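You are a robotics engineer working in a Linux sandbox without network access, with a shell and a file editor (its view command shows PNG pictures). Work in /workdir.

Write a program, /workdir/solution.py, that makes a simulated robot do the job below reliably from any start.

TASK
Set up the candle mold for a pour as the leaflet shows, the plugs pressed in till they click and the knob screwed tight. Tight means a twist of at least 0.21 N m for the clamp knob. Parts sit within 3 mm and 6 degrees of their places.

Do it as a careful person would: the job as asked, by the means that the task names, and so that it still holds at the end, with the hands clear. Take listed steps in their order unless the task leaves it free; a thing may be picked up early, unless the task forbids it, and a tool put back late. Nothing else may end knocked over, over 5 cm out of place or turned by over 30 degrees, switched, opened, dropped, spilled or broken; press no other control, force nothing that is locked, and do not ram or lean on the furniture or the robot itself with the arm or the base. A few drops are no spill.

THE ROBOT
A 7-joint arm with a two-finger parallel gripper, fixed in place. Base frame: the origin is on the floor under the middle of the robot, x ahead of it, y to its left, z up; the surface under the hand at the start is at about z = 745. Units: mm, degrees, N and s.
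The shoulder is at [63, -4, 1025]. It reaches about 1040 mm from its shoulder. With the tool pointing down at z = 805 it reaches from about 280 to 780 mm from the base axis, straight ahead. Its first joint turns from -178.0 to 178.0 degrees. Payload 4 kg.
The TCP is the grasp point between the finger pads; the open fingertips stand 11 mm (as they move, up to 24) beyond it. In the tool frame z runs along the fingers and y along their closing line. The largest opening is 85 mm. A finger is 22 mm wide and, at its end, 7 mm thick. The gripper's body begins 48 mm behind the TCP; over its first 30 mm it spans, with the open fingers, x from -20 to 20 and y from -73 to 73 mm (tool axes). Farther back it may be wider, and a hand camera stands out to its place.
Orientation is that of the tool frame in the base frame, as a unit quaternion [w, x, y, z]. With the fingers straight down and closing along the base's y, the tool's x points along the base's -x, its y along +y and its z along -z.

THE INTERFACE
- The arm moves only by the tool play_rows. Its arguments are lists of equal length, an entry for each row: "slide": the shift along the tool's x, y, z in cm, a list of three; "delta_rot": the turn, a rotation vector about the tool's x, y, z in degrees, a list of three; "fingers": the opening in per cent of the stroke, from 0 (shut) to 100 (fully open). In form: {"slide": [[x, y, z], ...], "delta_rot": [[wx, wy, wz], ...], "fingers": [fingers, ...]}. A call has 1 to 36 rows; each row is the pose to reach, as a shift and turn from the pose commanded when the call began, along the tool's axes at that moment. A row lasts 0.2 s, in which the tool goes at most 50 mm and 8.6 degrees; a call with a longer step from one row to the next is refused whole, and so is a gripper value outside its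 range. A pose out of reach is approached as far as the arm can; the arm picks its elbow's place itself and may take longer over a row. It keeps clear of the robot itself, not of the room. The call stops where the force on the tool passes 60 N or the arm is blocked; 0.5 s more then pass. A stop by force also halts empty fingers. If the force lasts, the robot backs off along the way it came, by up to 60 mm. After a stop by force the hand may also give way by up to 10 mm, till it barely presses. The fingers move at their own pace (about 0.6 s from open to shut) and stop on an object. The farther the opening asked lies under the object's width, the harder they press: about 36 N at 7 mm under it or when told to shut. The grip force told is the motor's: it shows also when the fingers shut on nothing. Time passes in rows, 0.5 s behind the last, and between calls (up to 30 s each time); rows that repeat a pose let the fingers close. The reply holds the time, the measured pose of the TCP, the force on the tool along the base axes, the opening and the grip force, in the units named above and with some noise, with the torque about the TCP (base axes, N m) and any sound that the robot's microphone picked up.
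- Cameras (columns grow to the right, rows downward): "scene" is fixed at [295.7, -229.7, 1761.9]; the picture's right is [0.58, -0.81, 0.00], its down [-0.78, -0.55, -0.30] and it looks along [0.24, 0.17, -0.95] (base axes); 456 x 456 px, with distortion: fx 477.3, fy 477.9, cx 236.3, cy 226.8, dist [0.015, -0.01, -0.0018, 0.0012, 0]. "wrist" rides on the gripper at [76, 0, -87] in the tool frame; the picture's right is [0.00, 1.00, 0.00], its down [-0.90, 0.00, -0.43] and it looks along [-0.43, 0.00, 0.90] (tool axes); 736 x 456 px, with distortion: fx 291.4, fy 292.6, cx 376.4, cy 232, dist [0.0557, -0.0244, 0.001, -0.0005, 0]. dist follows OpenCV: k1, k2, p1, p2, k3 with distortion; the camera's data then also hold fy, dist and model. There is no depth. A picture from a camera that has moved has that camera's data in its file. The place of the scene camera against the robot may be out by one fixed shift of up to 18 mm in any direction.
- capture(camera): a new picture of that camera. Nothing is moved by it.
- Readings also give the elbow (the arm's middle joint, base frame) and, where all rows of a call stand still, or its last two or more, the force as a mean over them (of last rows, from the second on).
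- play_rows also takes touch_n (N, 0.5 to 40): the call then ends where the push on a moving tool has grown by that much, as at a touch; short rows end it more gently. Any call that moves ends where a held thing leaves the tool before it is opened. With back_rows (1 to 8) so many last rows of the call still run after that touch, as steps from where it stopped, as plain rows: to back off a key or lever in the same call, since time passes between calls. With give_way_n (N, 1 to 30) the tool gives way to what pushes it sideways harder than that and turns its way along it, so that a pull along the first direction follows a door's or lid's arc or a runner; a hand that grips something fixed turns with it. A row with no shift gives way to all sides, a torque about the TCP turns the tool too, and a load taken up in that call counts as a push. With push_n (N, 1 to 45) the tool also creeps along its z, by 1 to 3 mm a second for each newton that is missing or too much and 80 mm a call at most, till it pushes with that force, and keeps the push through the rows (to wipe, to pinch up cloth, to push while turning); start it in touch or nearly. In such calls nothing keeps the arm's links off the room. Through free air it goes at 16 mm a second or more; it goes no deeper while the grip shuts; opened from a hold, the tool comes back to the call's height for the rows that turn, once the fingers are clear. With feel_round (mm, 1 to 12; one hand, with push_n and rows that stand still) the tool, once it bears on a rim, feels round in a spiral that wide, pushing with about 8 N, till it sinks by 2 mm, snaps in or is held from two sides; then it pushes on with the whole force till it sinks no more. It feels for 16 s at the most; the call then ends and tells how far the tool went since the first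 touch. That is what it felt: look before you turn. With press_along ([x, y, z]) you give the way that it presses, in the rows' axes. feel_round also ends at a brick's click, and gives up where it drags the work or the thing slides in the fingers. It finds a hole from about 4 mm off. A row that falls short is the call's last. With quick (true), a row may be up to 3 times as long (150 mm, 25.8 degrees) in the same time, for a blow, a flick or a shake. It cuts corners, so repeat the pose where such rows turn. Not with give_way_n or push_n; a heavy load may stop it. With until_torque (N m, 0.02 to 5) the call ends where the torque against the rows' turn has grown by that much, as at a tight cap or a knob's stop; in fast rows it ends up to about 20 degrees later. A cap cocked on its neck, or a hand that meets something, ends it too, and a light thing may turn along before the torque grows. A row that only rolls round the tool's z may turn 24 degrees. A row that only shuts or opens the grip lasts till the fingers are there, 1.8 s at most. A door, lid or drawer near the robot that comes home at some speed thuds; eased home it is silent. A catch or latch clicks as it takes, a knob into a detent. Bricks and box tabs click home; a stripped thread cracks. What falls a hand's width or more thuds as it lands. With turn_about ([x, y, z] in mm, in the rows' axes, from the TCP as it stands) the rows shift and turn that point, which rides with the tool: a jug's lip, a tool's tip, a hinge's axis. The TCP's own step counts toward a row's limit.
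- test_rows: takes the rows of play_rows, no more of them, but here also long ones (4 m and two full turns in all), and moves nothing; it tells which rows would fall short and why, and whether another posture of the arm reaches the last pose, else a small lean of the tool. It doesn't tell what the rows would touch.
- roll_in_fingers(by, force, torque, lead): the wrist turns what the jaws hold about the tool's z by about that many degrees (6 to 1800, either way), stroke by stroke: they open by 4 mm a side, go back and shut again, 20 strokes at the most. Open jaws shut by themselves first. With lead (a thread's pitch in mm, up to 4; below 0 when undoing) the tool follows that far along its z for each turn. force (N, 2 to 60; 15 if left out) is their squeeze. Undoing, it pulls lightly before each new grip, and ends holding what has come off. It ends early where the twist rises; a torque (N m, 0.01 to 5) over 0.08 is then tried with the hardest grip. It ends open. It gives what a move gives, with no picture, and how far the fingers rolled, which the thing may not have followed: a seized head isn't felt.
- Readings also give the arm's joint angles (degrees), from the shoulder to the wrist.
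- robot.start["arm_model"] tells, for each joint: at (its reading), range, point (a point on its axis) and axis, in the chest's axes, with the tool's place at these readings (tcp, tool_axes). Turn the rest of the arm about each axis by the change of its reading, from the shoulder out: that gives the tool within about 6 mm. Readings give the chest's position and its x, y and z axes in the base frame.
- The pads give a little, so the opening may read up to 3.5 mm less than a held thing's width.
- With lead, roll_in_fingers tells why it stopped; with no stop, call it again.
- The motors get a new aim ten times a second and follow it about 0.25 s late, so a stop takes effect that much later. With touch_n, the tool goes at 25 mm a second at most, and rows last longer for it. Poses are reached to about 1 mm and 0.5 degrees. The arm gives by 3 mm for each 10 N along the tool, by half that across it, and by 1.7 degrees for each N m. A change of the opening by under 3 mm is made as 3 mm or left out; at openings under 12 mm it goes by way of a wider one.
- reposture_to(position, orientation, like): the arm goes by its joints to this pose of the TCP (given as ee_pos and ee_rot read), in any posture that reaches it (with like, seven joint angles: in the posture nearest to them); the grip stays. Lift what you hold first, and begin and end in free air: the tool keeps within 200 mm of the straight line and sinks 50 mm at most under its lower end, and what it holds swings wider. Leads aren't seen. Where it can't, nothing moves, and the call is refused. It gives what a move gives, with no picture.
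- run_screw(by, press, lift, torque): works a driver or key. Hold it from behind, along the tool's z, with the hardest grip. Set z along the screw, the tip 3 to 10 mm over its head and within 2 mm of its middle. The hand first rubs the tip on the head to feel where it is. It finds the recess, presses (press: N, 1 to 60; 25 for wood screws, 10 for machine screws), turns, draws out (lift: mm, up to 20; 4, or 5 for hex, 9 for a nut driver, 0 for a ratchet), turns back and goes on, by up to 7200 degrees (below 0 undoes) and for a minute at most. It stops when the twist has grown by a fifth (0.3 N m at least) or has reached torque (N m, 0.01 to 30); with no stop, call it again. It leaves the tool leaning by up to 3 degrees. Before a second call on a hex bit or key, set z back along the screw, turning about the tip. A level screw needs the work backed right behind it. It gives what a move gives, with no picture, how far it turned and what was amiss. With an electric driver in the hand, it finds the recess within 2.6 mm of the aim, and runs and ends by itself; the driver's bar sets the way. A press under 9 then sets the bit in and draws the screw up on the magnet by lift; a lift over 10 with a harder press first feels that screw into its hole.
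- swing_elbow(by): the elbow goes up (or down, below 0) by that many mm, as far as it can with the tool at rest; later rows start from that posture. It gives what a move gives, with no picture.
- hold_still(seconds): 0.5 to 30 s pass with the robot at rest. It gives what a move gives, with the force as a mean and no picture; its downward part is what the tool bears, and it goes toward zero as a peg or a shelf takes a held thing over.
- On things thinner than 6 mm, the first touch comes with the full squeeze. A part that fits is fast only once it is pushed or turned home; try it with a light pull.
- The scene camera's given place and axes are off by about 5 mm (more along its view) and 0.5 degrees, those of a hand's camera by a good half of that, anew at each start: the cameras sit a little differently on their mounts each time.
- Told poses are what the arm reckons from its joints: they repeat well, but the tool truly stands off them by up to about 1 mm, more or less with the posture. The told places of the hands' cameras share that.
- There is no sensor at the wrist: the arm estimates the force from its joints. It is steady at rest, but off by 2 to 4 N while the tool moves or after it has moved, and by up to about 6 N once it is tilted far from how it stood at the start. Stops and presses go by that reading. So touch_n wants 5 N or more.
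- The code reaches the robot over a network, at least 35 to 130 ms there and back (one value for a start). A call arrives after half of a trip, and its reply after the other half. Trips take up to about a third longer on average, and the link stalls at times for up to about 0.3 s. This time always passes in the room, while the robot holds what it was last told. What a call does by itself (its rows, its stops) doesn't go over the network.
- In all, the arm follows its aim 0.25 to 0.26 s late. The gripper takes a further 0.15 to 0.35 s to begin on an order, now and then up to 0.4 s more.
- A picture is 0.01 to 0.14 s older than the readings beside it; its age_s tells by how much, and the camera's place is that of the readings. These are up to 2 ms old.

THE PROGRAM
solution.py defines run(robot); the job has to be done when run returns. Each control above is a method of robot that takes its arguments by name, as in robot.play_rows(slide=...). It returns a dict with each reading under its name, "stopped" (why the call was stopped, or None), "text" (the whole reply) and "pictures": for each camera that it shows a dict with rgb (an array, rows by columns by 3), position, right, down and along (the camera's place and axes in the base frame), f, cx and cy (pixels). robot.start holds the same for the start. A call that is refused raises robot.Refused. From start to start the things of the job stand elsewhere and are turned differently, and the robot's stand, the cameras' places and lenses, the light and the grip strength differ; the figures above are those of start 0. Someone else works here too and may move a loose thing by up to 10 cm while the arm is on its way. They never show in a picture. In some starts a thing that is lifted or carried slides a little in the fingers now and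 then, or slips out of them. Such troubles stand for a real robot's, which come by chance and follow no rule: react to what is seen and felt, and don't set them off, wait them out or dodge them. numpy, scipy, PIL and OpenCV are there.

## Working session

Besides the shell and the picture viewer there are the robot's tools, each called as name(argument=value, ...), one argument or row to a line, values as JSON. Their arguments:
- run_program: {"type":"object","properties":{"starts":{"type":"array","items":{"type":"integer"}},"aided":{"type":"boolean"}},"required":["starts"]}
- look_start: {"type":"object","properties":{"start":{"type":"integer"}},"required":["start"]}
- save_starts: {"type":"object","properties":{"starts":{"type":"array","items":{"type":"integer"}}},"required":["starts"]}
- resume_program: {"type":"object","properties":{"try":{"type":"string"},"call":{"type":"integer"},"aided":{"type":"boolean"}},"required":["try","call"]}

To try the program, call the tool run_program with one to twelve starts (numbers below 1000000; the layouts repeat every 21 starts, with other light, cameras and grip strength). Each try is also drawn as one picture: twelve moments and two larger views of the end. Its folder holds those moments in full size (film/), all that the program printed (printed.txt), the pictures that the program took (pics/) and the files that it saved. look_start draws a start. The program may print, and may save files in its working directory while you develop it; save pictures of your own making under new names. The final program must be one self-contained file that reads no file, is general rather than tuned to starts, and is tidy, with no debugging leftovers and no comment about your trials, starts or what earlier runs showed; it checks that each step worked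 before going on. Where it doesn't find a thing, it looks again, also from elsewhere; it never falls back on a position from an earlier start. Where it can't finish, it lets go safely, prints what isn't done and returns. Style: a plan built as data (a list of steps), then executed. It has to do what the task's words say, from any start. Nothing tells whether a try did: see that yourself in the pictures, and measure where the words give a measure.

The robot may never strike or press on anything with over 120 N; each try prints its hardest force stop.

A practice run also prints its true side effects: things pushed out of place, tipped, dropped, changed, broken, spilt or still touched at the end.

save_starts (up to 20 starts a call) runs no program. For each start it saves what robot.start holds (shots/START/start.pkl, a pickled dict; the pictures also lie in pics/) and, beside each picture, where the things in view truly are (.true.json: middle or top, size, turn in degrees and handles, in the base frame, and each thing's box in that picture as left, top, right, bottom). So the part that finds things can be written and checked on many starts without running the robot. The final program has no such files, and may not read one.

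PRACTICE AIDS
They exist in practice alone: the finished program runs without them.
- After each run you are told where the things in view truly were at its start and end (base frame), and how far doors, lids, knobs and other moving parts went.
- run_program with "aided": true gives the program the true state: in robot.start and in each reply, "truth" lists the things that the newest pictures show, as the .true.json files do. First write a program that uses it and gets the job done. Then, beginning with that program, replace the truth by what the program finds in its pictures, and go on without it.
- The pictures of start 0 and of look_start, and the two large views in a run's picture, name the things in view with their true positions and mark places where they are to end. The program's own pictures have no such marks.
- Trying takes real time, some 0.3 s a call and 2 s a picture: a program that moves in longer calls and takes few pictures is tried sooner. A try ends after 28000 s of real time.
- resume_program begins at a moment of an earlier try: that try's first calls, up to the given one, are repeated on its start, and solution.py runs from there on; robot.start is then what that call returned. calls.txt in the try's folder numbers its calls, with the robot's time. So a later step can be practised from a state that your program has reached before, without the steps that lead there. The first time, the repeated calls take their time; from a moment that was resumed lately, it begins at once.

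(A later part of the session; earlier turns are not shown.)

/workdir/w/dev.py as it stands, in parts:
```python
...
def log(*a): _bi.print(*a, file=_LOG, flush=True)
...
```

```bash
cd /workdir && cat > w/seg.sh <<'EOF'
#!/bin/bash
# seg.sh run from-pattern to-pattern [width]
grep -v -E "^ base|slid\?|capture|^ still" /workdir/runs/$1/log.txt | sed -E 's/ M=\[[^]]*\]//; s/play_rows //; s/; the commanded pose.*//; s/the force on the tool changed by as much as was asked/touch/; s/ ?mean force: \[[^]]*\]//; s/ +/ /g; s/, /,/g; s/ t=[0-9.]+//; s/ g=[0-9.]+//; s/^(rescan [0-9]+ [0-9]+).*/\1/' | awk -v a="$2" -v b="$3" '!on&&index($0,a){on=1} on&&index($0,b){exit} on' | cut -c1-${4:-190}
EOF
chmod +x w/seg.sh; w/seg.sh 016_start50 "STEP step 6" "STEP step 8" | grep -v -E "^ #[0-9]+ [0-9]+ p=.*w=85" | head -170
```

```text
STEP step 6 (pin) calls 208 time 381.8
STAGE ('lay',45,90)
take pin [710.01 -63.55 796.79] pitch 45 cost 32.0
 #209 16 p=[698.1,-123.5,878.9] F=[-1.6,-1.8,0.3] w=16.6 J=[-27,65,8,42,-47,91,8] 
 #211 11 p=[698.0,-123.7,878.7] F=[-1.1,-2.2,0.3] w=16.6 J=[-24,66,16,42,-54,93,-61] 
 seen [710.25 -64.72 798.01] moved [ 0.25 -1.17 1.23] tilt 1.0 [0.89,0.93]
 #213 2 p=[702.4,-114.1,866.9] F=[-0.3,-3.0,-0.4] w=16.6 J=[-24,68,15,40,-54,94,-62] 
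 #214 9 {'touch_n': 10} p=[706.6,-86.8,837.4] F=[-2.0,-3.8,0.2] w=16.6 J=[-21,68,16,45,-56,90,-59] 
 #215 2 p=[706.8,-86.9,837.7] F=[-1.9,-4.3,0.6] w=0.0 J=[-21,68,16,45,-56,90,-59]
 hold off [-0.29 -0. -0.29] width 0.0
TROUBLE the pin is not in the fingers
STEP step 6 (pin) calls 215 time 394.6
 #216 2 p=[706.8,-86.9,837.7] F=[-1.8,-4.3,0.6] w=16.6 J=[-21,68,16,45,-56,90,-59]
 #217 4 p=[700.4,-126.0,879.3] F=[0.1,-1.8,-1.8] w=16.6 J=[-25,68,16,38,-55,96,-62] 
rescan 13 5
STEP step 6 (pin) calls 225 time 407.8
take pin [710.17 16.72 796.43] pitch 0 cost 1.0
 #226 14 p=[710.3,20.5,895.7] F=[-0.6,-1.7,-0.6] w=17.3 J=[4,55,4,47,-1,78,69] 
 #228 11 p=[710.3,20.8,895.5] F=[-1.0,-2.2,1.1] w=17.3 J=[9,55,17,48,-12,79,4] 
 seen [710.1 16.79 798.42] moved [-0.07 0.07 1.99] tilt 2.0 [0.71,0.85]
 #230 2 p=[710.1,20.1,882.0] F=[-2.8,-2.6,0.3] w=17.3 J=[8,56,16,48,-11,78,8] 
 #231 9 {'touch_n': 10} p=[709.7,18.8,840.3] F=[-1.2,-2.1,1.4] w=17.3 J=[9,58,17,52,-13,72,9] 
 #232 2 p=[710.2,18.3,840.8] F=[-1.3,-2.6,0.6] w=3.8 J=[9,58,17,52,-13,72,9]
 hold off [ 0.06 0. -0.09] width 3.8
 #233 3 p=[710.4,19.0,865.7] F=[-0.3,-0.8,-1.8] w=3.8 J=[9,56,17,50,-12,76,9] 
 #234 11 p=[539.9,150.8,899.6] F=[0.3,-2.1,-1.9] w=3.8 J=[25,34,12,88,-8,58,9] 
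 #236 5 {'touch_n': 12} p=[539.9,151.4,875.5] F=[-0.7,-1.6,0.5] w=3.8 J=[26,36,13,90,-9,55,10] 
 #237 1 p=[539.9,151.3,875.6] F=[-0.7,-1.6,0.6] w=3.8 J=[26,36,13,90,-9,55,10] 
 #238 1 p=[541.3,151.0,875.8] F=[-1.3,-2.4,0.6] w=3.8 J=[25,36,13,90,-9,55,10] 
 #239 1 p=[540.7,151.8,876.5] F=[-1.0,-1.8,0.7] w=3.8 J=[26,36,13,90,-9,55,10] 
 #240 11 {'touch_n': 8} p=[541.6,151.0,858.6] F=[0.6,-1.9,2.3] w=3.8 J=[25,37,12,91,-10,53,11] stopped in row 11: touch
 touched at [ 0.77 -0.47 0.19]
 #241 2 p=[541.6,151.0,858.6] F=[0.0,-2.0,2.3] w=16.6 J=[25,37,12,91,-10,53,11]
 #242 4 p=[540.9,151.2,915.9] F=[0.6,-2.1,-1.3] w=16.6 J=[25,33,13,87,-8,61,10] 
 sits pin 1 [-0.42 1.22 0. ] 0.0 0.59
STEP step 7 (pin) calls 243 time 435.9
STAGE ('lay',45,90)
take pin [710.24 -23.46 796.54] pitch 45 cost 32.8
 #244 8 p=[712.7,44.4,882.8] F=[1.2,-0.7,0.3] w=16.6 J=[28,74,29,27,17,97,3] 
 #245 swing_elbow 0 {'by': 150} p=[712.6,44.4,883.1] F=[0.8,-1.0,0.7] w=16.6 J=[26,73,19,27,25,97,1] out of reach,approached as far as the arm can: row 1
 #246 2 p=[712.0,44.0,874.0] F=[1.4,-1.0,1.3] w=16.6 J=[26,73,19,28,25,96,0] 
 #248 11 p=[712.6,43.9,874.0] F=[0.3,-1.6,0.7] w=16.6 J=[24,74,11,27,33,98,69] 
 seen [710.6 -22.53 797.44] moved [0.36 0.92 0.91] tilt 1.9 [0.91,0.81]
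 #250 2 p=[712.3,33.1,864.4] F=[0.5,-2.7,1.5] w=16.6 J=[24,72,11,32,33,94,68] 
 #251 9 {'touch_n': 10} p=[711.1,2.5,836.5] F=[-0.6,-1.4,1.3] w=16.6 J=[22,72,11,39,34,88,66] 
 #252 2 p=[711.9,3.3,836.6] F=[-0.8,-0.1,1.0] w=0.0 J=[22,72,11,38,34,88,66]
 hold off [-0.84 0. 1.14] width 0.0
TROUBLE the pin is not in the fingers
STEP step 7 (pin) calls 252 time 450.0
 #253 2 p=[712.0,3.3,836.6] F=[-0.8,-0.1,1.0] w=16.6 J=[22,72,11,38,34,88,66]
 #254 4 p=[712.3,45.0,875.0] F=[0.0,-2.0,1.3] w=16.6 J=[25,73,11,29,33,97,69] 
rescan 12 6
STEP step 7 (pin) calls 264 time 464.8
STAGE ('lay',90,90)
rescan 13 6
TROUBLE no pin was found that the hand can take
STEP step 7 (pin) calls 280 time 489.4
rescan 13 6
STEP step 7 (pin) calls 289 time 507.3
take pin [627.61 222.62 817.51] pitch 0 cost 10.1
 #290 19 p=[643.2,211.2,914.7] F=[0.8,-1.4,0.2] w=17.6 J=[11,56,-13,43,1,88,23] 
 #292 11 p=[642.8,211.3,914.6] F=[0.1,-2.0,-2.1] w=17.6 J=[15,55,1,43,-10,89,-42] 
 seen [628.33 224.07 816.62] moved [ 0.71 1.45 -0.88] tilt 13.2 [0.15,0.57]
rescan 13 6
take pin [521.69 154.72 815.95] pitch 0 cost 6.0
 #302 9 p=[521.0,158.7,915.2] F=[-0.2,-1.7,-0.8] w=16.6 J=[10,33,-17,88,12,62,23] 
 #304 11 p=[521.2,158.6,915.1] F=[0.2,0.4,-1.2] w=16.6 J=[21,32,1,88,2,61,-37] 
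 seen [521.45 154.76 815.94] moved [-0.25 0.03 -0.01] tilt 1.9 [0.31,0.1]
rescan 13 6
take pin [622.46 252.78 817.13] pitch 0 cost 3.4
 #314 8 p=[623.7,264.8,921.0] F=[0.4,-1.8,-0.1] w=16.6 J=[30,57,1,38,9,93,-23] 
 #315 3 p=[627.5,277.9,913.1] F=[0.3,-1.7,-0.4] w=16.6 J=[31,62,1,30,9,98,-24] 
 #317 11 p=[627.5,277.9,913.6] F=[-0.2,-2.3,0.7] w=16.6 J=[29,62,-8,30,17,99,43] 
 seen [624.99 252.14 816.99] moved [ 2.53 -0.64 -0.14] tilt 13.8 [0.19,0.38]
rescan 13 6
take pin [529.13 151.78 816.8 ] pitch 0 cost 23.0
 #328 13 p=[549.3,158.4,913.2] F=[-0.6,-0.9,1.5] w=17.3 J=[8,45,-20,67,13,82,58] 
 #330 11 p=[549.5,158.0,913.4] F=[0.3,-1.1,-0.4] w=17.3 J=[16,44,-3,68,1,82,-4] 
 seen [528.74 149.76 817.16] moved [-0.39 -2.02 0.36] tilt 13.0 [0.32,0.72]
 #332 8 p=[454.8,68.8,960.1] F=[0.0,-0.8,-0.5] w=84.8 J=[8,10,-2,114,1,44,0] 
 #334 8 p=[456.4,225.7,959.6] F=[-1.6,-1.8,0.0] w=84.8 J=[21,18,-10,104,4,46,-4] 
 #336 6 p=[575.1,226.6,959.8] F=[-2.6,-3.0,0.0] w=84.8 J=[19,30,-7,83,4,55,-3] 
 #338 8 p=[574.4,70.4,960.3] F=[-0.3,-0.4,0.5] w=84.8 J=[6,25,-3,93,1,50,-1] 
rescan 13 6
take pin [621.34 264.5 817.38] pitch 0 cost 4.9
 #340 10 p=[621.4,241.5,913.7] F=[-0.7,-2.3,0.7] w=16.6 J=[11,45,-12,66,-6,66,6] 
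 #342 11 p=[621.8,241.6,914.2] F=[0.0,-2.1,-0.9] w=16.6 J=[3,48,-28,65,8,66,68] 
 seen [621.57 264.66 817.4 ] moved [0.23 0.16 0.02] tilt 13.9 [0.26,0.16]
rescan 13 6
rescan 13 6
TROUBLE no pin was found that the hand can take
STEP step 7 (pin) calls 367 time 647.0
rescan 13 6
STEP step 7 (pin) calls 376 time 687.2
take pin [708.42 -25.97 796.89] pitch 0 cost 3.2
 #377 11 p=[703.8,-29.3,896.2] F=[-0.6,0.7,-1.0] w=16.6 J=[-8,52,-11,54,7,73,3] 
 #379 11 p=[703.8,-29.8,896.0] F=[-0.3,-1.7,0.1] w=16.6 J=[-14,54,-26,53,19,74,67] 
 seen [708.44 -26.37 797.98] moved [ 0.03 -0.4 1.1 ] tilt 2.9 [0.9,0.78]
 #381 2 p=[706.0,-28.5,881.2] F=[-0.8,-2.3,0.7] w=16.6 J=[-14,56,-26,52,20,74,70] 
 #382 9 {'touch_n': 10} p=[707.1,-27.4,839.9] F=[-0.8,-2.5,0.5] w=16.6 J=[-14,58,-25,55,20,69,70] 
 #383 2 p=[707.4,-27.5,840.9] F=[-0.8,-2.2,2.9] w=3.8 J=[-14,58,-25,55,20,69,70]
 hold off [-0.87 -0. 0.44] width 3.8
 #384 3 p=[707.6,-26.8,866.0] F=[-1.4,-2.1,-1.4] w=3.8 J=[-13,57,-25,53,20,72,70] 
 #385 18 p=[540.9,228.7,900.1] F=[-0.9,-2.3,-0.4] w=3.8 J=[21,38,-8,81,6,62,-35] 
 #387 5 {'touch_n': 12} p=[541.0,228.3,876.0] F=[-0.8,-1.3,0.9] w=3.8 J=[21,39,-8,83,6,58,-36] 
 #388 1 p=[540.8,228.4,876.2] F=[-1.0,-1.5,0.7] w=3.8 J=[21,40,-8,83,6,58,-36] 
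 #389 1 p=[541.7,229.3,876.1] F=[-1.1,-2.1,-0.5] w=3.8 J=[21,40,-8,83,6,58,-36] 
 #390 1 p=[541.6,229.0,877.0] F=[-0.2,-1.8,-0.1] w=3.8 J=[21,39,-8,82,6,58,-36] 
 #391 11 {'touch_n': 8} p=[542.7,228.7,859.1] F=[-0.9,-1.6,0.8] w=3.8 J=[21,41,-7,84,6,56,-36] stopped in row 11: touch
 touched at [0.91 0.2 0.16]
 #392 2 p=[541.9,227.8,859.0] F=[-1.1,-1.4,0.6] w=16.6 J=[21,41,-7,84,6,56,-36]
 #393 4 p=[541.2,228.5,916.3] F=[0.5,-2.2,-1.9] w=16.6 J=[21,37,-8,80,5,64,-35] 
 sits pin 1 [0.36 1.54 0. ] 0.0 0.32
 #395 11 p=[541.9,228.2,915.9] F=[-0.3,-2.1,0.1] w=16.6 J=[11,39,-25,79,17,66,26] 
 sits pin 2 [1.19 2.32 0.44] 2.5 0.69
```

```bash
cd /workdir && w/seg.sh 016_start51 "STEP step 6" "STEP step 9" 170 | grep -v -E "^ #[0-9]+ [0-9]+ p=.*w=8[45]|^rescan|^STEP|^ sits|^ ways" | grep -v -E "^ #[0-9]+ 1 p" | sed -E "s/\{'touch_n': ([0-9]+)\}/T\1/; s/stopped in row/row/" | head -120
```

```text
STAGE ('lay',45,90)
take pin [ 710.02 -113.42 796.56] pitch 45 cost 31.9
 #302 15 p=[689.3,-169.5,880.1] F=[-0.1,0.3,-0.3] w=16.7 J=[-40,64,-19,49,-25,78,-4] 
 #304 11 p=[689.5,-169.4,880.2] F=[-1.0,0.0,-0.4] w=16.7 J=[-36,62,-6,49,-36,81,-69] 
 seen [ 710.55 -113.17 797.72] moved [0.53 0.24 1.16] tilt 2.0 [0.93,0.92]
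 #306 2 p=[693.1,-159.3,869.9] F=[-1.3,-0.8,0.4] w=16.7 J=[-35,62,-7,52,-37,77,-68] 
 #307 9 T10 p=[702.9,-132.9,838.8] F=[-1.4,-0.2,0.5] w=16.7 J=[-33,64,-7,55,-38,73,-67] 
 #308 2 p=[702.9,-133.0,838.8] F=[-1.6,-0.2,0.7] w=4.2 J=[-33,64,-7,55,-38,73,-67]
 hold off [ 0.73 -0. 0.07] width 4.2
 #309 3 p=[703.0,-133.0,863.9] F=[-0.9,-0.1,-0.1] w=4.2 J=[-33,62,-7,54,-38,75,-68] 
park pin [ 649.15 -219.11 778.57]
 #310 29 p=[663.9,-195.5,820.5] F=[-0.7,0.3,-0.1] w=4.2 J=[-47,73,-34,45,-10,79,68] the forearm leant on something,up to 30 N | stops so far: 1 | row 23: the a
TROUBLE row 23: the arm was blocked (forearm on something outside)
 #311 3 p=[662.5,-194.7,829.8] F=[-1.1,0.3,0.3] w=4.2 J=[-47,72,-34,46,-10,80,67] the forearm leant on something,up to 30 N | stops so far: 2 | row 3: the arm 
 #312 36 T8 p=[662.0,-193.9,780.5] F=[-1.2,-0.1,1.9] w=4.2 J=[-47,76,-34,46,-10,76,70] the forearm leant on something,up to 14 N | stops so far: 2 | stopped i
 #313 2 p=[662.6,-193.5,781.3] F=[-1.3,-0.3,3.5] w=17.1 J=[-47,76,-34,46,-10,76,70] | stops so far: 2
 #314 4 p=[661.7,-194.1,782.3] F=[-1.4,0.9,1.8] w=16.7 J=[-47,76,-34,46,-10,76,70] the forearm leant on something,up to 15 N | stops so far: 3 | row 2: the arm
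TROUBLE row 2: the arm was blocked (hand on something outside)
 #315 3 p=[654.2,-187.6,789.3] F=[-0.4,-0.2,0.9] w=16.7 J=[-47,76,-34,45,-10,80,70] the forearm leant on something,up to 64 N | hardest press of base,trunk or arm so far:
 #316 swing_elbow 0 {'by': 150} p=[654.2,-188.9,788.4] F=[0.0,0.2,1.0] w=16.7 J=[-44,74,-21,45,-22,81,75] out of reach,approached as far as the arm can: row 1 | the forea
TROUBLE row 3: the arm was blocked
take pin [710.09 -33.5 797.36] pitch 0 cost 1.0
 #327 12 p=[707.6,-27.8,898.5] F=[1.2,1.0,0.9] w=16.7 J=[4,54,18,48,-13,79,-59] hardest press of base,trunk or arm so far: 64 N | stops so far: 6
 #329 11 p=[710.5,-30.5,896.6] F=[0.3,0.1,0.7] w=16.7 J=[-1,55,3,46,-2,79,6] hardest press of base,trunk or arm so far: 64 N | stops so far: 6
 seen [710.23 -33.68 798.64] moved [ 0.14 -0.19 1.28] tilt 1.9 [0.85,0.77]
 #331 2 p=[710.1,-30.4,881.2] F=[0.9,0.8,0.5] w=16.7 J=[-1,55,3,48,-1,77,9] hardest press of base,trunk or arm so far: 64 N | stops so far: 6
 #332 9 T10 p=[709.9,-32.1,840.4] F=[-0.5,0.7,0.5] w=16.7 J=[-1,57,2,52,-1,71,9] hardest press of base,trunk or arm so far: 64 N | stops so far: 6
 #333 2 p=[710.0,-32.3,840.7] F=[-0.3,-0.3,0.9] w=4.2 J=[-1,57,3,52,-1,71,9] | hardest press of base,trunk or arm so far: 64 N | stops so far: 6
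 hold off [ 0.45 0. -0.42] width 4.2
 #334 3 p=[710.0,-31.5,866.6] F=[-0.2,-0.3,1.3] w=4.2 J=[-1,56,3,50,-1,75,9] hardest press of base,trunk or arm so far: 64 N | stops so far: 6
 #335 11 p=[539.3,98.7,901.5] F=[-0.9,-0.5,0.6] w=4.2 J=[10,33,-2,90,0,58,3] hardest press of base,trunk or arm so far: 64 N | stops so far: 6
 #337 6 T12 p=[541.1,101.6,875.9] F=[-0.1,-0.4,1.9] w=4.2 J=[10,35,-1,91,0,54,2] hardest press of base,trunk or arm so far: 64 N | stops so far: 6
 #339 11 T8 p=[540.9,101.9,858.8] F=[-0.5,1.1,2.9] w=4.2 J=[11,36,-1,93,1,51,1] hardest press of base,trunk or arm so far: 64 N | stops so far: 6 | stopped in
 touched at [0.16 0.65 0.53]
 #340 2 p=[540.9,101.9,858.7] F=[-0.9,1.4,2.7] w=16.7 J=[11,36,-1,93,1,51,1] | hardest press of base,trunk or arm so far: 64 N | stops so far: 6
 #341 4 p=[540.6,102.1,916.5] F=[-1.5,0.1,0.6] w=16.7 J=[11,31,-1,89,1,60,1] hardest press of base,trunk or arm so far: 64 N | stops so far: 6
STAGE ('lay',45,90)
take pin [710.28 -73.61 797.34] pitch 45 cost 32.2
 #343 14 p=[697.5,-132.0,876.5] F=[-1.4,0.2,0.3] w=16.7 J=[-32,66,-7,42,-36,87,3] hardest press of base,trunk or arm so far: 64 N | stops so far: 6
 #345 11 p=[695.8,-132.3,879.0] F=[-2.1,-0.9,0.8] w=16.7 J=[-29,65,3,43,-44,89,-64] hardest press of base,trunk or arm so far: 64 N | stops so far: 6
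 seen [710.35 -73.41 797.8 ] moved [0.06 0.2 0.45] tilt 1.8 [0.94,0.91]
 #347 2 p=[703.5,-122.1,867.3] F=[-1.0,0.1,0.8] w=16.7 J=[-28,71,3,32,-43,96,-65] hardest press of base,trunk or arm so far: 64 N | stops so far: 6
 #348 9 T10 p=[707.2,-94.6,838.2] F=[-0.4,0.2,-0.3] w=16.7 J=[-26,71,3,38,-43,90,-63] hardest press of base,trunk or arm so far: 64 N | stops so far: 6
 #349 2 p=[707.2,-94.7,838.2] F=[-0.3,0.2,-0.1] w=4.2 J=[-26,71,3,38,-43,90,-63] | hardest press of base,trunk or arm so far: 64 N | stops so far: 6
 hold off [ 1.2 -0. -0.85] width 4.2
 #350 3 p=[707.0,-94.8,863.3] F=[-0.2,1.0,1.9] w=4.2 J=[-26,69,2,38,-43,92,-64] hardest press of base,trunk or arm so far: 64 N | stops so far: 6
park pin [438.37 147.29 776.65]
 #351 33 p=[435.6,146.0,806.3] F=[-0.3,-0.2,-0.2] w=4.2 J=[-30,58,-45,99,2,53,114] hardest press of base,trunk or arm so far: 64 N | stops so far: 6
 #353 9 T6 p=[435.2,146.2,770.8] F=[-0.5,-0.1,1.1] w=4.2 J=[-29,62,-43,99,3,49,116] hardest press of base,trunk or arm so far: 64 N | stops so far: 6
 #354 2 p=[435.1,146.2,770.9] F=[-0.8,0.3,0.5] w=16.7 J=[-29,62,-43,99,3,49,116] | hardest press of base,trunk or arm so far: 64 N | stops so far: 6
 #355 4 p=[453.7,114.7,814.8] F=[-1.3,1.6,0.0] w=16.7 J=[-32,58,-45,95,3,58,116] hardest press of base,trunk or arm so far: 64 N | stops so far: 6
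STAGE ('lay',90,90)
take pin [ 679.26 -159.3 755.87] pitch 90 cost 116.2
 #356 swing_elbow 0 {'by': 150} p=[453.7,114.9,814.3] F=[-0.5,2.5,-0.1] w=16.7 J=[-17,50,-17,95,-22,62,139] out of reach,approached as far as the arm can: row 1 | hardest
 #357 25 p=[668.0,-170.4,831.2] F=[-0.1,0.6,1.3] w=16.7 J=[-3,57,31,59,-28,71,5] hardest press of base,trunk or arm so far: 64 N | stops so far: 6
UNWIND
 #358 7 p=[668.9,-173.0,1050.5] F=[0.2,1.9,0.2] w=16.7 J=[-9,52,32,25,-26,106,-3] hardest press of base,trunk or arm so far: 64 N | stops so far: 6
 #359 15 p=[605.1,-73.2,1144.0] F=[-0.3,-0.7,-0.4] w=16.7 J=[9,5,28,100,-33,38,4] hardest press of base,trunk or arm so far: 64 N | stops so far: 6
 #360 swing_elbow 0 {'by': 150} p=[605.5,-73.6,1143.9] F=[-0.2,-0.7,-0.4] w=16.7 J=[9,5,28,100,-33,38,4] out of reach,approached as far as the arm can: row 1 | hardest pr
 #361 6 p=[605.6,-73.5,1143.6] F=[-0.1,0.0,0.3] w=16.7 J=[9,5,28,100,-33,38,5] hardest press of base,trunk or arm so far: 64 N | stops so far: 6
 #362 swing_elbow 0 {'by': 150} p=[605.8,-73.9,1143.7] F=[-0.2,0.0,0.4] w=16.7 J=[9,5,28,100,-33,38,5] out of reach,approached as far as the arm can: row 1 | hardest pres
 #363 6 p=[605.4,-74.2,1143.6] F=[0.0,0.8,-1.3] w=16.7 J=[9,5,28,100,-33,38,5] hardest press of base,trunk or arm so far: 64 N | stops so far: 6
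 #364 swing_elbow 0 {'by': 150} p=[605.5,-74.3,1143.7] F=[-0.1,0.5,-1.2] w=16.7 J=[9,5,28,100,-33,38,5] out of reach,approached as far as the arm can: row 1 | hardest pre
 #365 6 p=[605.6,-73.7,1144.1] F=[-0.4,0.3,-0.4] w=16.7 J=[9,5,28,100,-33,38,5] hardest press of base,trunk or arm so far: 64 N | stops so far: 6
 #366 swing_elbow 0 {'by': 150} p=[605.6,-74.0,1144.0] F=[-0.4,0.6,-0.7] w=16.7 J=[9,5,28,100,-33,38,5] out of reach,approached as far as the arm can: row 1 | hardest pre
 #367 7 p=[580.3,-147.1,1126.6] F=[1.0,0.1,-0.3] w=16.7 J=[11,5,30,100,-8,36,8] hardest press of base,trunk or arm so far: 64 N | stops so far: 6
 #368 swing_elbow 0 {'by': 150} p=[580.5,-147.1,1126.2] F=[0.9,0.0,-0.3] w=16.7 J=[11,5,30,100,-8,36,8] out of reach,approached as far as the arm can: row 1 | hardest pre
 #369 7 p=[579.8,-147.0,1126.3] F=[0.0,-1.3,0.8] w=16.7 J=[11,5,30,100,-8,36,8] hardest press of base,trunk or arm so far: 64 N | stops so far: 6
 #370 swing_elbow 0 {'by': 150} p=[579.8,-147.2,1126.1] F=[0.3,-1.4,0.5] w=16.7 J=[11,5,30,100,-8,36,8] out of reach,approached as far as the arm can: row 1 | hardest pre
 #371 7 p=[580.3,-148.1,1125.6] F=[0.3,-0.7,0.8] w=16.7 J=[10,5,30,100,-9,36,8] hardest press of base,trunk or arm so far: 64 N | stops so far: 6
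 #372 swing_elbow 0 {'by': 150} p=[580.2,-148.2,1125.7] F=[0.1,-1.0,1.0] w=16.7 J=[10,5,30,100,-9,36,8] out of reach,approached as far as the arm can: row 1 | hardest pre
 #373 7 p=[580.4,-147.2,1125.3] F=[-0.3,-0.9,0.2] w=16.7 J=[10,5,30,100,-9,36,8] hardest press of base,trunk or arm so far: 64 N | stops so far: 6
 #374 swing_elbow 0 {'by': 150} p=[580.3,-147.4,1125.3] F=[-0.2,-1.2,0.5] w=16.7 J=[10,5,30,100,-9,36,8] out of reach,approached as far as the arm can: row 1 | hardest pr
 #375 8 p=[387.6,-94.2,1055.3] F=[0.1,-0.4,0.1] w=16.7 J=[10,5,29,100,-3,76,5] hardest press of base,trunk or arm so far: 64 N | stops so far: 6
 #376 swing_elbow 0 {'by': 150} p=[388.1,-94.3,1055.2] F=[0.0,-0.2,0.4] w=16.7 J=[10,5,29,100,-3,76,5] out of reach,approached as far as the arm can: row 1 | hardest pres
 #377 6 p=[388.3,-91.8,1053.2] F=[-0.3,-0.5,0.6] w=16.7 J=[10,5,29,100,-3,75,4] hardest press of base,trunk or arm so far: 64 N | stops so far: 6
 #378 swing_elbow 0 {'by': 150} p=[388.6,-92.0,1052.7] F=[-0.4,-0.6,0.6] w=16.7 J=[10,5,29,100,-3,75,5] out of reach,approached as far as the arm can: row 1 | hardest pre
 #379 6 p=[388.5,-92.0,1053.2] F=[-0.7,-0.6,0.1] w=16.7 J=[10,5,29,100,-3,76,5] hardest press of base,trunk or arm so far: 64 N | stops so far: 6
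 #380 swing_elbow 0 {'by': 150} p=[388.4,-91.9,1053.0] F=[-0.5,-0.6,0.1] w=16.7 J=[10,5,29,100,-3,76,5] out of reach,approached as far as the arm can: row 1 | hardest pre
 #381 6 p=[388.2,-91.6,1053.2] F=[-0.6,-0.7,0.4] w=16.7 J=[10,5,29,100,-3,76,5] hardest press of base,trunk or arm so far: 64 N | stops so far: 6
 #382 swing_elbow 0 {'by': 150} p=[388.2,-91.5,1053.1] F=[-0.6,-0.7,0.4] w=16.7 J=[10,5,29,100,-3,76,5] out of reach,approached as far as the arm can: row 1 | hardest pre
 #383 swing_elbow 0 {'by': 150} p=[388.2,-91.5,1053.1] F=[-0.7,-0.8,0.6] w=16.7 J=[10,5,29,100,-3,76,5] out of reach,approached as far as the arm can: row 1 | hardest pre
 #384 8 p=[548.0,-135.6,926.1] F=[-1.8,0.5,0.7] w=16.7 J=[2,35,30,84,-18,66,9] hardest press of base,trunk or arm so far: 64 N | stops so far: 6
 #385 swing_elbow 0 {'by': 150} p=[547.6,-135.4,926.5] F=[-1.6,0.4,0.9] w=16.7 J=[-3,34,21,84,-13,65,4] out of reach,approached as far as the arm can: row 1 | hardest pre
 #386 8 p=[664.8,-171.4,834.7] F=[-0.4,1.2,0.2] w=16.7 J=[-8,55,19,59,-17,69,-1] hardest press of base,trunk or arm so far: 64 N | stops so far: 6
 #387 swing_elbow 0 {'by': 150} p=[664.9,-171.3,835.0] F=[-0.4,1.1,0.2] w=16.7 J=[-8,55,19,59,-17,69,-1] out of reach,approached as far as the arm can: row 1 | hardest pr
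 #390 11 p=[665.0,-171.2,834.2] F=[-2.6,0.5,0.3] w=16.7 J=[-15,55,3,59,-3,67,61] hardest press of base,trunk or arm so far: 64 N | stops so far: 6
 seen [ 679.94 -159.42 756.56] moved [ 0.68 -0.12 0.68] tilt 89.5 [0.57,0.56]
 #392 2 p=[665.1,-171.5,819.1] F=[-0.9,0.6,1.1] w=16.7 J=[-16,55,2,60,-3,64,61] hardest press of base,trunk or arm so far: 64 N | stops so far: 6
 #393 8 T10 p=[664.7,-170.5,779.5] F=[-0.8,1.0,0.3] w=16.7 J=[-16,58,2,62,-3,60,61] hardest press of base,trunk or arm so far: 64 N | stops so far: 6
 #394 5 T6 p=[665.7,-171.8,778.6] F=[-1.2,1.7,1.1] w=16.7 J=[-16,58,2,62,-3,60,61] hardest press of base,trunk or arm so far: 64 N | stops so far: 6 | stopped
 #395 2 p=[664.9,-170.7,778.6] F=[-1.2,0.8,2.1] w=4.2 J=[-15,58,2,62,-3,60,61] | hardest press of base,trunk or arm so far: 64 N | stops so far: 6
 hold off [-1.08 0. -0.21] width 4.2
 #396 3 p=[665.3,-170.9,803.4] F=[-1.2,0.5,0.2] w=4.2 J=[-16,56,2,61,-3,63,61] hardest press of base,trunk or arm so far: 64 N | stops so far: 6
park pin [ 646.51 -193.24 778.1 ]
 #397 5 p=[646.0,-192.5,803.5] F=[-0.7,-0.5,-1.7] w=4.2 J=[-18,55,2,64,-2,61,65] hardest press of base,trunk or arm so far: 64 N | stops so far: 6
 #399 9 T6 p=[648.1,-193.5,781.9] F=[-1.3,0.7,1.8] w=0.0 J=[-18,56,1,65,-2,58,65] hardest press of base,trunk or arm so far: 64 N | stops so far: 6 | stopped 
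TROUBLE the pin is not in the fingers
 #400 2 p=[648.2,-193.5,781.7] F=[-1.6,0.9,0.5] w=16.7 J=[-18,56,1,65,-2,58,65] | hardest press of base,trunk or arm so far: 64 N | stops so far: 6
 #401 4 p=[648.3,-193.5,838.5] F=[0.0,1.7,-0.7] w=16.7 J=[-18,52,1,63,-1,65,65] hardest press of base,trunk or arm so far: 64 N | stops so far: 6
take pin [ 666.12 -186.7 755.84] pitch 45 cost 35.0
 #410 10 p=[610.6,-244.2,818.4] F=[-0.9,0.0,0.8] w=17.1 J=[-52,56,-11,80,-46,55,52] hardest press of base,trunk or arm so far: 64 N | stops so far: 6
 #412 11 p=[610.9,-244.6,818.7] F=[-2.3,-0.8,0.3] w=17.1 J=[-60,60,-27,80,-31,49,112] hardest press of base,trunk or arm so far: 64 N | stops so far: 6
 seen [ 666.54 -187.27 756.43] moved [ 0.42 -0.57 0.59] tilt 89.3 [0.55,0.35]
take pin [415.94 178.79 745.08] pitch 52 cost 36.3
 #422 23 p=[447.0,120.7,819.3] F=[-1.1,1.0,0.3] w=16.3 J=[-14,45,-16,100,-21,56,66] hardest press of base,trunk or arm so far: 64 N | stops so far: 6
 #424 12 p=[450.2,121.4,819.9] F=[-1.3,0.6,0.3] w=16.3 J=[-25,50,-35,98,-4,54,121] hardest press of base,trunk or arm so far: 64 N | stops so far: 6
 seen [415.82 177.71 748.34] moved [-0.12 -1.09 3.26] tilt 89.6 [0.86,0.85]
 #426 2 p=[443.4,131.7,809.8] F=[0.4,0.1,-0.8] w=16.3 J=[-21,48,-34,102,-3,50,118] hardest press of base,trunk or arm so far: 64 N | stops so far: 6
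 #427 9 T10 p=[433.2,149.3,773.5] F=[-0.2,1.3,-0.6] w=16.3 J=[-19,52,-33,104,-2,43,118] hardest press of base,trunk or arm so far: 64 N | stops so far: 6
 #428 2 p=[433.9,149.3,774.7] F=[-0.3,0.4,2.2] w=0.0 J=[-19,52,-33,104,-2,43,118] | hardest press of base,trunk or arm so far: 64 N | stops so far: 6
 hold off [-0.04 0. 1.68] width 0.0
TROUBLE the pin is not in the fingers
 #429 2 p=[433.8,149.2,773.9] F=[-0.8,0.7,-0.7] w=16.7 J=[-19,52,-33,104,-2,43,118] | hardest press of base,trunk or arm so far: 64 N | stops so far: 6
 #430 4 p=[448.2,125.4,823.8] F=[-1.0,1.0,-2.0] w=16.7 J=[-23,47,-35,100,-3,52,118] hardest press of base,trunk or arm so far: 64 N | stops so far: 6
 #431 swing_elbow 0 {'by': 150} p=[448.1,125.8,823.8] F=[-0.2,0.9,-1.6] w=16.7 J=[-2,41,-2,101,-29,58,142] out of reach,approached as far as the arm can: row 1 | hardest 
take pin [421.67 182.48 746.51] pitch -45 cost 33.5
 #440 16 p=[379.7,249.3,811.1] F=[-0.4,-1.3,-0.2] w=17.1 J=[82,52,27,100,21,56,-24] hardest press of base,trunk or arm so far: 64 N | stops so far: 6
 #442 11 p=[379.8,249.4,811.0] F=[-0.3,-0.3,-1.2] w=17.1 J=[69,49,8,100,36,63,33] hardest press of base,trunk or arm so far: 64 N | stops so far: 6
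 seen [421.54 182.96 747.63] moved [-0.13 0.48 1.12] tilt 89.7 [0.84,0.99]
```

```bash
cd /workdir && sed -i 's/s\/ +\/ \/g; s\/, \/,\/g;/s\/ ?\\|? ?hardest press of base, trunk or arm so far: [0-9]+ N\/\/; s\/ ?\\|? ?stops so far: [0-9]+\/\/; s\/out of reach, approached as far as the arm can\/OOR\/; s\/ +\/ \/g; s\/, \/,\/g;/' w/seg.sh && w/seg.sh 016_start51 "#442 " "STEP step 9" 190 | grep -v -E "^ #[0-9]+ [0-9]+ p=.*w=8[45]|^rescan|^STEP|^ sits|^ ways|swing_elbow" | grep -v -E "^ #[0-9]+ 1 p" | sed -E "s/\{'touch_n': ([0-9]+)\}/T\1/; s/stopped in row/row/; s/ F=\[[^]]*\]//" | head -105
```

```text
 #442 11 p=[379.8,249.4,811.0] w=17.1 J=[69,49,8,100,36,63,33]
 seen [421.54 182.96 747.63] moved [-0.13 0.48 1.12] tilt 89.7 [0.84,0.99]
 #444 2 p=[385.6,240.9,801.6] w=17.1 J=[69,50,8,101,37,61,32]
 #445 8 T10 p=[400.9,215.9,773.5] w=17.1 J=[67,53,10,104,39,54,31]
 #446 6 T6 p=[400.5,216.2,770.2] w=17.1 J=[67,53,10,104,39,54,30] | row 6: touch
 #447 2 p=[400.5,216.2,770.2] w=4.2 J=[67,53,10,104,39,54,30]
 hold off [-0.43 -0. -0.81] width 4.2
 #448 3 p=[400.6,216.8,795.0] w=0.0 J=[67,50,10,104,38,56,32] | row 3: the held thing left the tool
TROUBLE the pin is not in the fingers
 #449 2 p=[400.6,216.8,795.0] w=16.7 J=[67,50,10,104,38,56,32]
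 #450 4 p=[379.1,250.3,835.3] w=16.7 J=[70,46,8,100,35,65,35]
take pin [420.82 183.5 746.21] pitch 60 cost 40.3
 #459 11 p=[388.7,235.0,819.8] w=16.7 J=[79,43,35,108,8,44,-44]
 #462 11 p=[388.1,235.8,820.2] w=16.7 J=[81,44,37,108,5,45,-112]
 seen [420.84 183.75 747.42] moved [0.02 0.25 1.21] tilt 90.0 [0.88,0.97]
 #465 4 p=[383.1,244.4,816.6] w=16.7 J=[78,46,25,104,20,52,-130]
 #466 2 p=[388.4,235.3,803.7] w=16.7 J=[77,47,26,105,21,49,-130]
 #467 8 T10 p=[401.9,214.4,773.6] w=16.7 J=[75,51,26,108,22,42,-130]
 #468 6 T6 p=[401.8,215.2,771.1] w=16.7 J=[75,51,26,107,22,42,-131] | row 5: touch
 #469 2 p=[401.8,215.1,771.1] w=4.2 J=[75,51,26,107,22,42,-131]
 hold off [ 0.7 -0. -0.63] width 4.2
 #470 3 p=[402.1,214.7,795.7] w=4.2 J=[75,48,27,108,22,45,-129]
 #471 26 p=[534.3,201.2,893.6] w=4.2 J=[43,54,-8,73,49,90,41]
 #473 5 T12 p=[534.2,201.2,869.8] w=4.2 J=[43,56,-8,73,49,88,39]
 #474 11 T8 p=[534.8,201.6,852.5] w=4.2 J=[43,58,-8,73,49,87,38] | row 11: touch
 touched at [ 0.55 0.6 -0.37]
 #475 2 p=[534.7,201.6,852.4] w=16.7 J=[43,58,-8,73,49,87,38]
 #476 4 p=[520.2,244.3,887.5] w=16.7 J=[47,58,-9,66,47,94,40]
STAGE ('lay',45,90)
take pin [ 666.02 -186.86 756.25] pitch 45 cost 35.3
 #478 8 p=[556.0,56.1,894.8] w=16.7 J=[14,28,-12,113,62,39,54]
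 #479 8 p=[573.5,-38.4,879.2] w=16.7 J=[-25,29,-29,119,75,15,116]
 #481 8 p=[574.4,-45.4,886.8] w=16.7 J=[-47,40,-62,118,87,35,176]
 #483 8 p=[574.0,-45.7,885.9] w=16.7 J=[-33,30,-37,121,88,17,176] OOR: row 2 (row 2: joint 7 at its end (1 is at the shoulder); short by 2.0 mm and 9.0 degrees)
UNWIND
 #484 5 p=[573.6,-44.4,895.1] w=16.7 J=[-43,34,-52,121,91,26,175] OOR: row 1 (row 1: joint 7 at its end (1 is at the shoulder); short by 23.0 mm and 1.0 degrees)
 #485 3 p=[573.2,-44.5,895.5] w=16.7 J=[-42,34,-52,121,91,26,155]
 #486 5 p=[570.4,-44.1,1050.5] w=16.7 J=[-56,59,-113,106,83,84,176]
 #487 23 p=[618.7,-225.0,1275.2] w=16.7 J=[-62,44,-107,99,116,89,95]
 #489 14 p=[623.0,-224.8,1275.0] w=16.7 J=[-60,14,-67,99,94,50,85]
 #491 11 p=[622.6,-224.9,1274.9] w=16.7 J=[-49,10,-52,99,91,44,84]
 #493 11 p=[623.0,-224.5,1275.1] w=16.7 J=[-49,10,-51,99,90,44,85]
 #495 36 p=[599.1,-56.7,1122.7] w=16.7 J=[-51,10,-54,99,24,36,-12]
 #496 2 p=[597.2,-45.1,1125.4] w=16.7 J=[-52,10,-54,100,19,35,-16]
 #498 11 p=[596.9,-46.1,1125.9] w=16.7 J=[-52,9,-54,100,18,35,-15]
 #500 11 p=[597.0,-46.0,1125.4] w=16.7 J=[-51,9,-54,100,18,35,-15]
 #502 11 p=[597.3,-46.1,1126.3] w=16.7 J=[-51,9,-53,100,18,35,-15]
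 #504 11 p=[400.0,-26.5,1050.2] w=16.7 J=[-52,9,-54,100,8,74,-9]
 #506 11 p=[399.7,-29.1,1053.7] w=16.7 J=[-52,9,-54,99,7,75,-8]
 #508 11 p=[399.5,-28.8,1053.2] w=16.7 J=[-52,9,-53,99,7,74,-8]
 #510 11 p=[400.0,-28.7,1053.0] w=16.7 J=[-54,10,-56,99,8,75,-10]
 #513 8 p=[522.5,-154.4,919.9] w=16.7 J=[-66,37,-49,100,3,43,1]
 #515 8 p=[610.1,-244.3,820.8] w=16.7 J=[-63,61,-33,81,-25,46,39]
 #519 11 p=[609.8,-244.4,821.2] w=16.7 J=[-60,59,-27,81,-32,48,114]
 seen [ 666.87 -187.06 756.11] moved [ 0.85 -0.2 -0.14] tilt 89.5 [0.55,0.38]
 #521 2 p=[619.6,-235.7,810.4] w=16.7 J=[-58,60,-27,81,-32,46,113]
 #522 8 T10 p=[640.5,-214.6,783.5] w=16.7 J=[-56,63,-27,81,-33,42,114]
 #523 6 T6 p=[640.4,-215.3,779.2] w=16.7 J=[-56,63,-28,80,-32,42,114] | row 6: touch
 #524 2 p=[640.5,-215.4,779.2] w=4.2 J=[-56,63,-28,81,-32,42,114]
 hold off [-1.21 0. -0.4 ] width 4.2
 #525 3 p=[640.2,-214.9,804.2] w=4.2 J=[-56,61,-27,81,-32,43,112]
park pin [ 640.13 -213.85 778.62]
 #526 6 p=[640.4,-213.6,804.5] w=4.2 J=[-53,66,-26,66,-25,61,114]
 #528 9 T6 p=[640.5,-213.5,779.2] w=4.2 J=[-53,69,-27,66,-25,59,115] | row 9: touch
 #529 2 p=[640.5,-213.5,779.2] w=16.7 J=[-53,69,-27,66,-25,59,115]
 #530 4 p=[634.2,-211.4,787.8] w=16.7 J=[-54,68,-27,66,-24,61,115] the forearm leant on something,up to 40 N | row 3: the arm was blocked
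TROUBLE row 3: the arm was blocked
 #531 3 p=[623.0,-201.3,794.4] w=16.7 J=[-54,68,-27,66,-24,64,115] the forearm leant on something,up to 47 N | row 3: the arm was blocked (forearm on something 
take pin [ 660.05 -180.39 756.3 ] pitch 45 cost 34.1
 #540 10 p=[632.4,-252.2,855.9] w=16.7 J=[-45,56,-7,65,-34,67,42] the forearm leant on something,up to 35 N | row 7: the arm was blocked
TROUBLE row 7: the arm was blocked
 #541 3 p=[625.1,-231.4,864.3] w=16.7 J=[-44,55,-8,67,-34,69,41] the forearm leant on something,up to 65 N | row 3: the arm was blocked (forearm on something ou
take pin [ 660.74 -179.2 755.66] pitch -45 cost 34.0
 #550 11 p=[633.1,-239.8,855.6] w=17.1 J=[-42,55,-4,66,-36,67,10] the forearm leant on something,up to 21 N | row 8: the arm was blocked
TROUBLE row 8: the arm was blocked
 #551 3 p=[624.4,-251.9,876.2] w=17.1 J=[-43,54,-4,65,-36,70,9]
take pin [ 660.67 -179.21 756.29] pitch 60 cost 39.7
 #560 8 p=[692.3,-136.3,852.8] w=17.1 J=[5,71,24,28,4,95,-41]
 #562 4 p=[692.7,-124.7,828.6] w=17.1 J=[5,74,23,25,6,97,-46]
 #564 11 p=[693.1,-124.2,829.1] w=17.1 J=[7,75,32,25,-2,97,-114]
 seen [ 661.11 -179.38 756.97] moved [ 0.44 -0.16 0.68] tilt 89.8 [0.64,0.91]
 #566 2 p=[688.0,-133.3,817.3] w=17.1 J=[7,73,31,32,-3,91,-114]
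 #567 9 T10 p=[678.2,-150.8,781.8] w=17.5 J=[7,73,31,38,-3,84,-114]
 #568 2 p=[678.8,-150.5,784.0] w=0.0 J=[7,73,31,38,-3,84,-114]
 hold off [0.05 0. 2.07] width 0.0
TROUBLE the pin is not in the fingers
 #569 2 p=[679.0,-150.9,783.2] w=17.1 J=[7,73,31,38,-3,85,-114]
 #570 4 p=[692.4,-126.5,831.4] w=16.7 J=[6,73,31,28,-3,95,-114]
take pin [ 666.8 -184.37 756.32] pitch -60 cost 39.9
 #580 10 p=[697.7,-132.7,831.4] w=17.1 J=[0,74,1,24,24,97,-10]
 #582 11 p=[697.8,-132.3,830.8] w=17.1 J=[-1,74,-6,24,30,98,58]
 seen [ 667.35 -183.69 756.62] moved [0.55 0.67 0.3 ] tilt 88.9 [0.66,0.57]
 #584 2 p=[694.4,-138.8,817.5] w=17.1 J=[-3,74,-9,26,32,96,57]
 #585 9 T10 p=[684.4,-156.1,782.3] w=17.1 J=[-4,74,-8,33,32,90,55]
 #586 2 p=[684.5,-155.7,783.8] w=0.0 J=[-4,73,-8,34,33,89,54]
 hold off [0.25 0. 1.41] width 0.0
TROUBLE the pin is not in the fingers
 #587 2 p=[684.0,-155.7,782.3] w=16.7 J=[-4,73,-8,34,33,89,54]
 #588 4 p=[698.6,-132.0,832.1] w=16.7 J=[-2,74,-8,24,32,98,57]
take pin [ 660.74 -182.13 756.97] pitch 45 cost 46.1
 #597 11 p=[636.8,-242.6,852.4] w=16.7 J=[-54,60,-31,64,-14,62,32] the forearm leant on something,up to 23 N | row 8: the arm was blocked
TROUBLE row 8: the arm was blocked
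 #598 3 p=[632.6,-237.8,859.1] w=16.7 J=[-54,60,-31,64,-14,64,32] the forearm leant on something,up to 26 N | row 3: the arm was blocked (forearm on something ou
take pin [ 661.86 -180.29 756.61] pitch -45 cost 46.1
 #608 11 p=[636.1,-258.6,856.2] w=16.7 J=[-44,56,-8,62,-31,68,8] the forearm leant on something,up to 28 N | row 8: the arm was blocked
```

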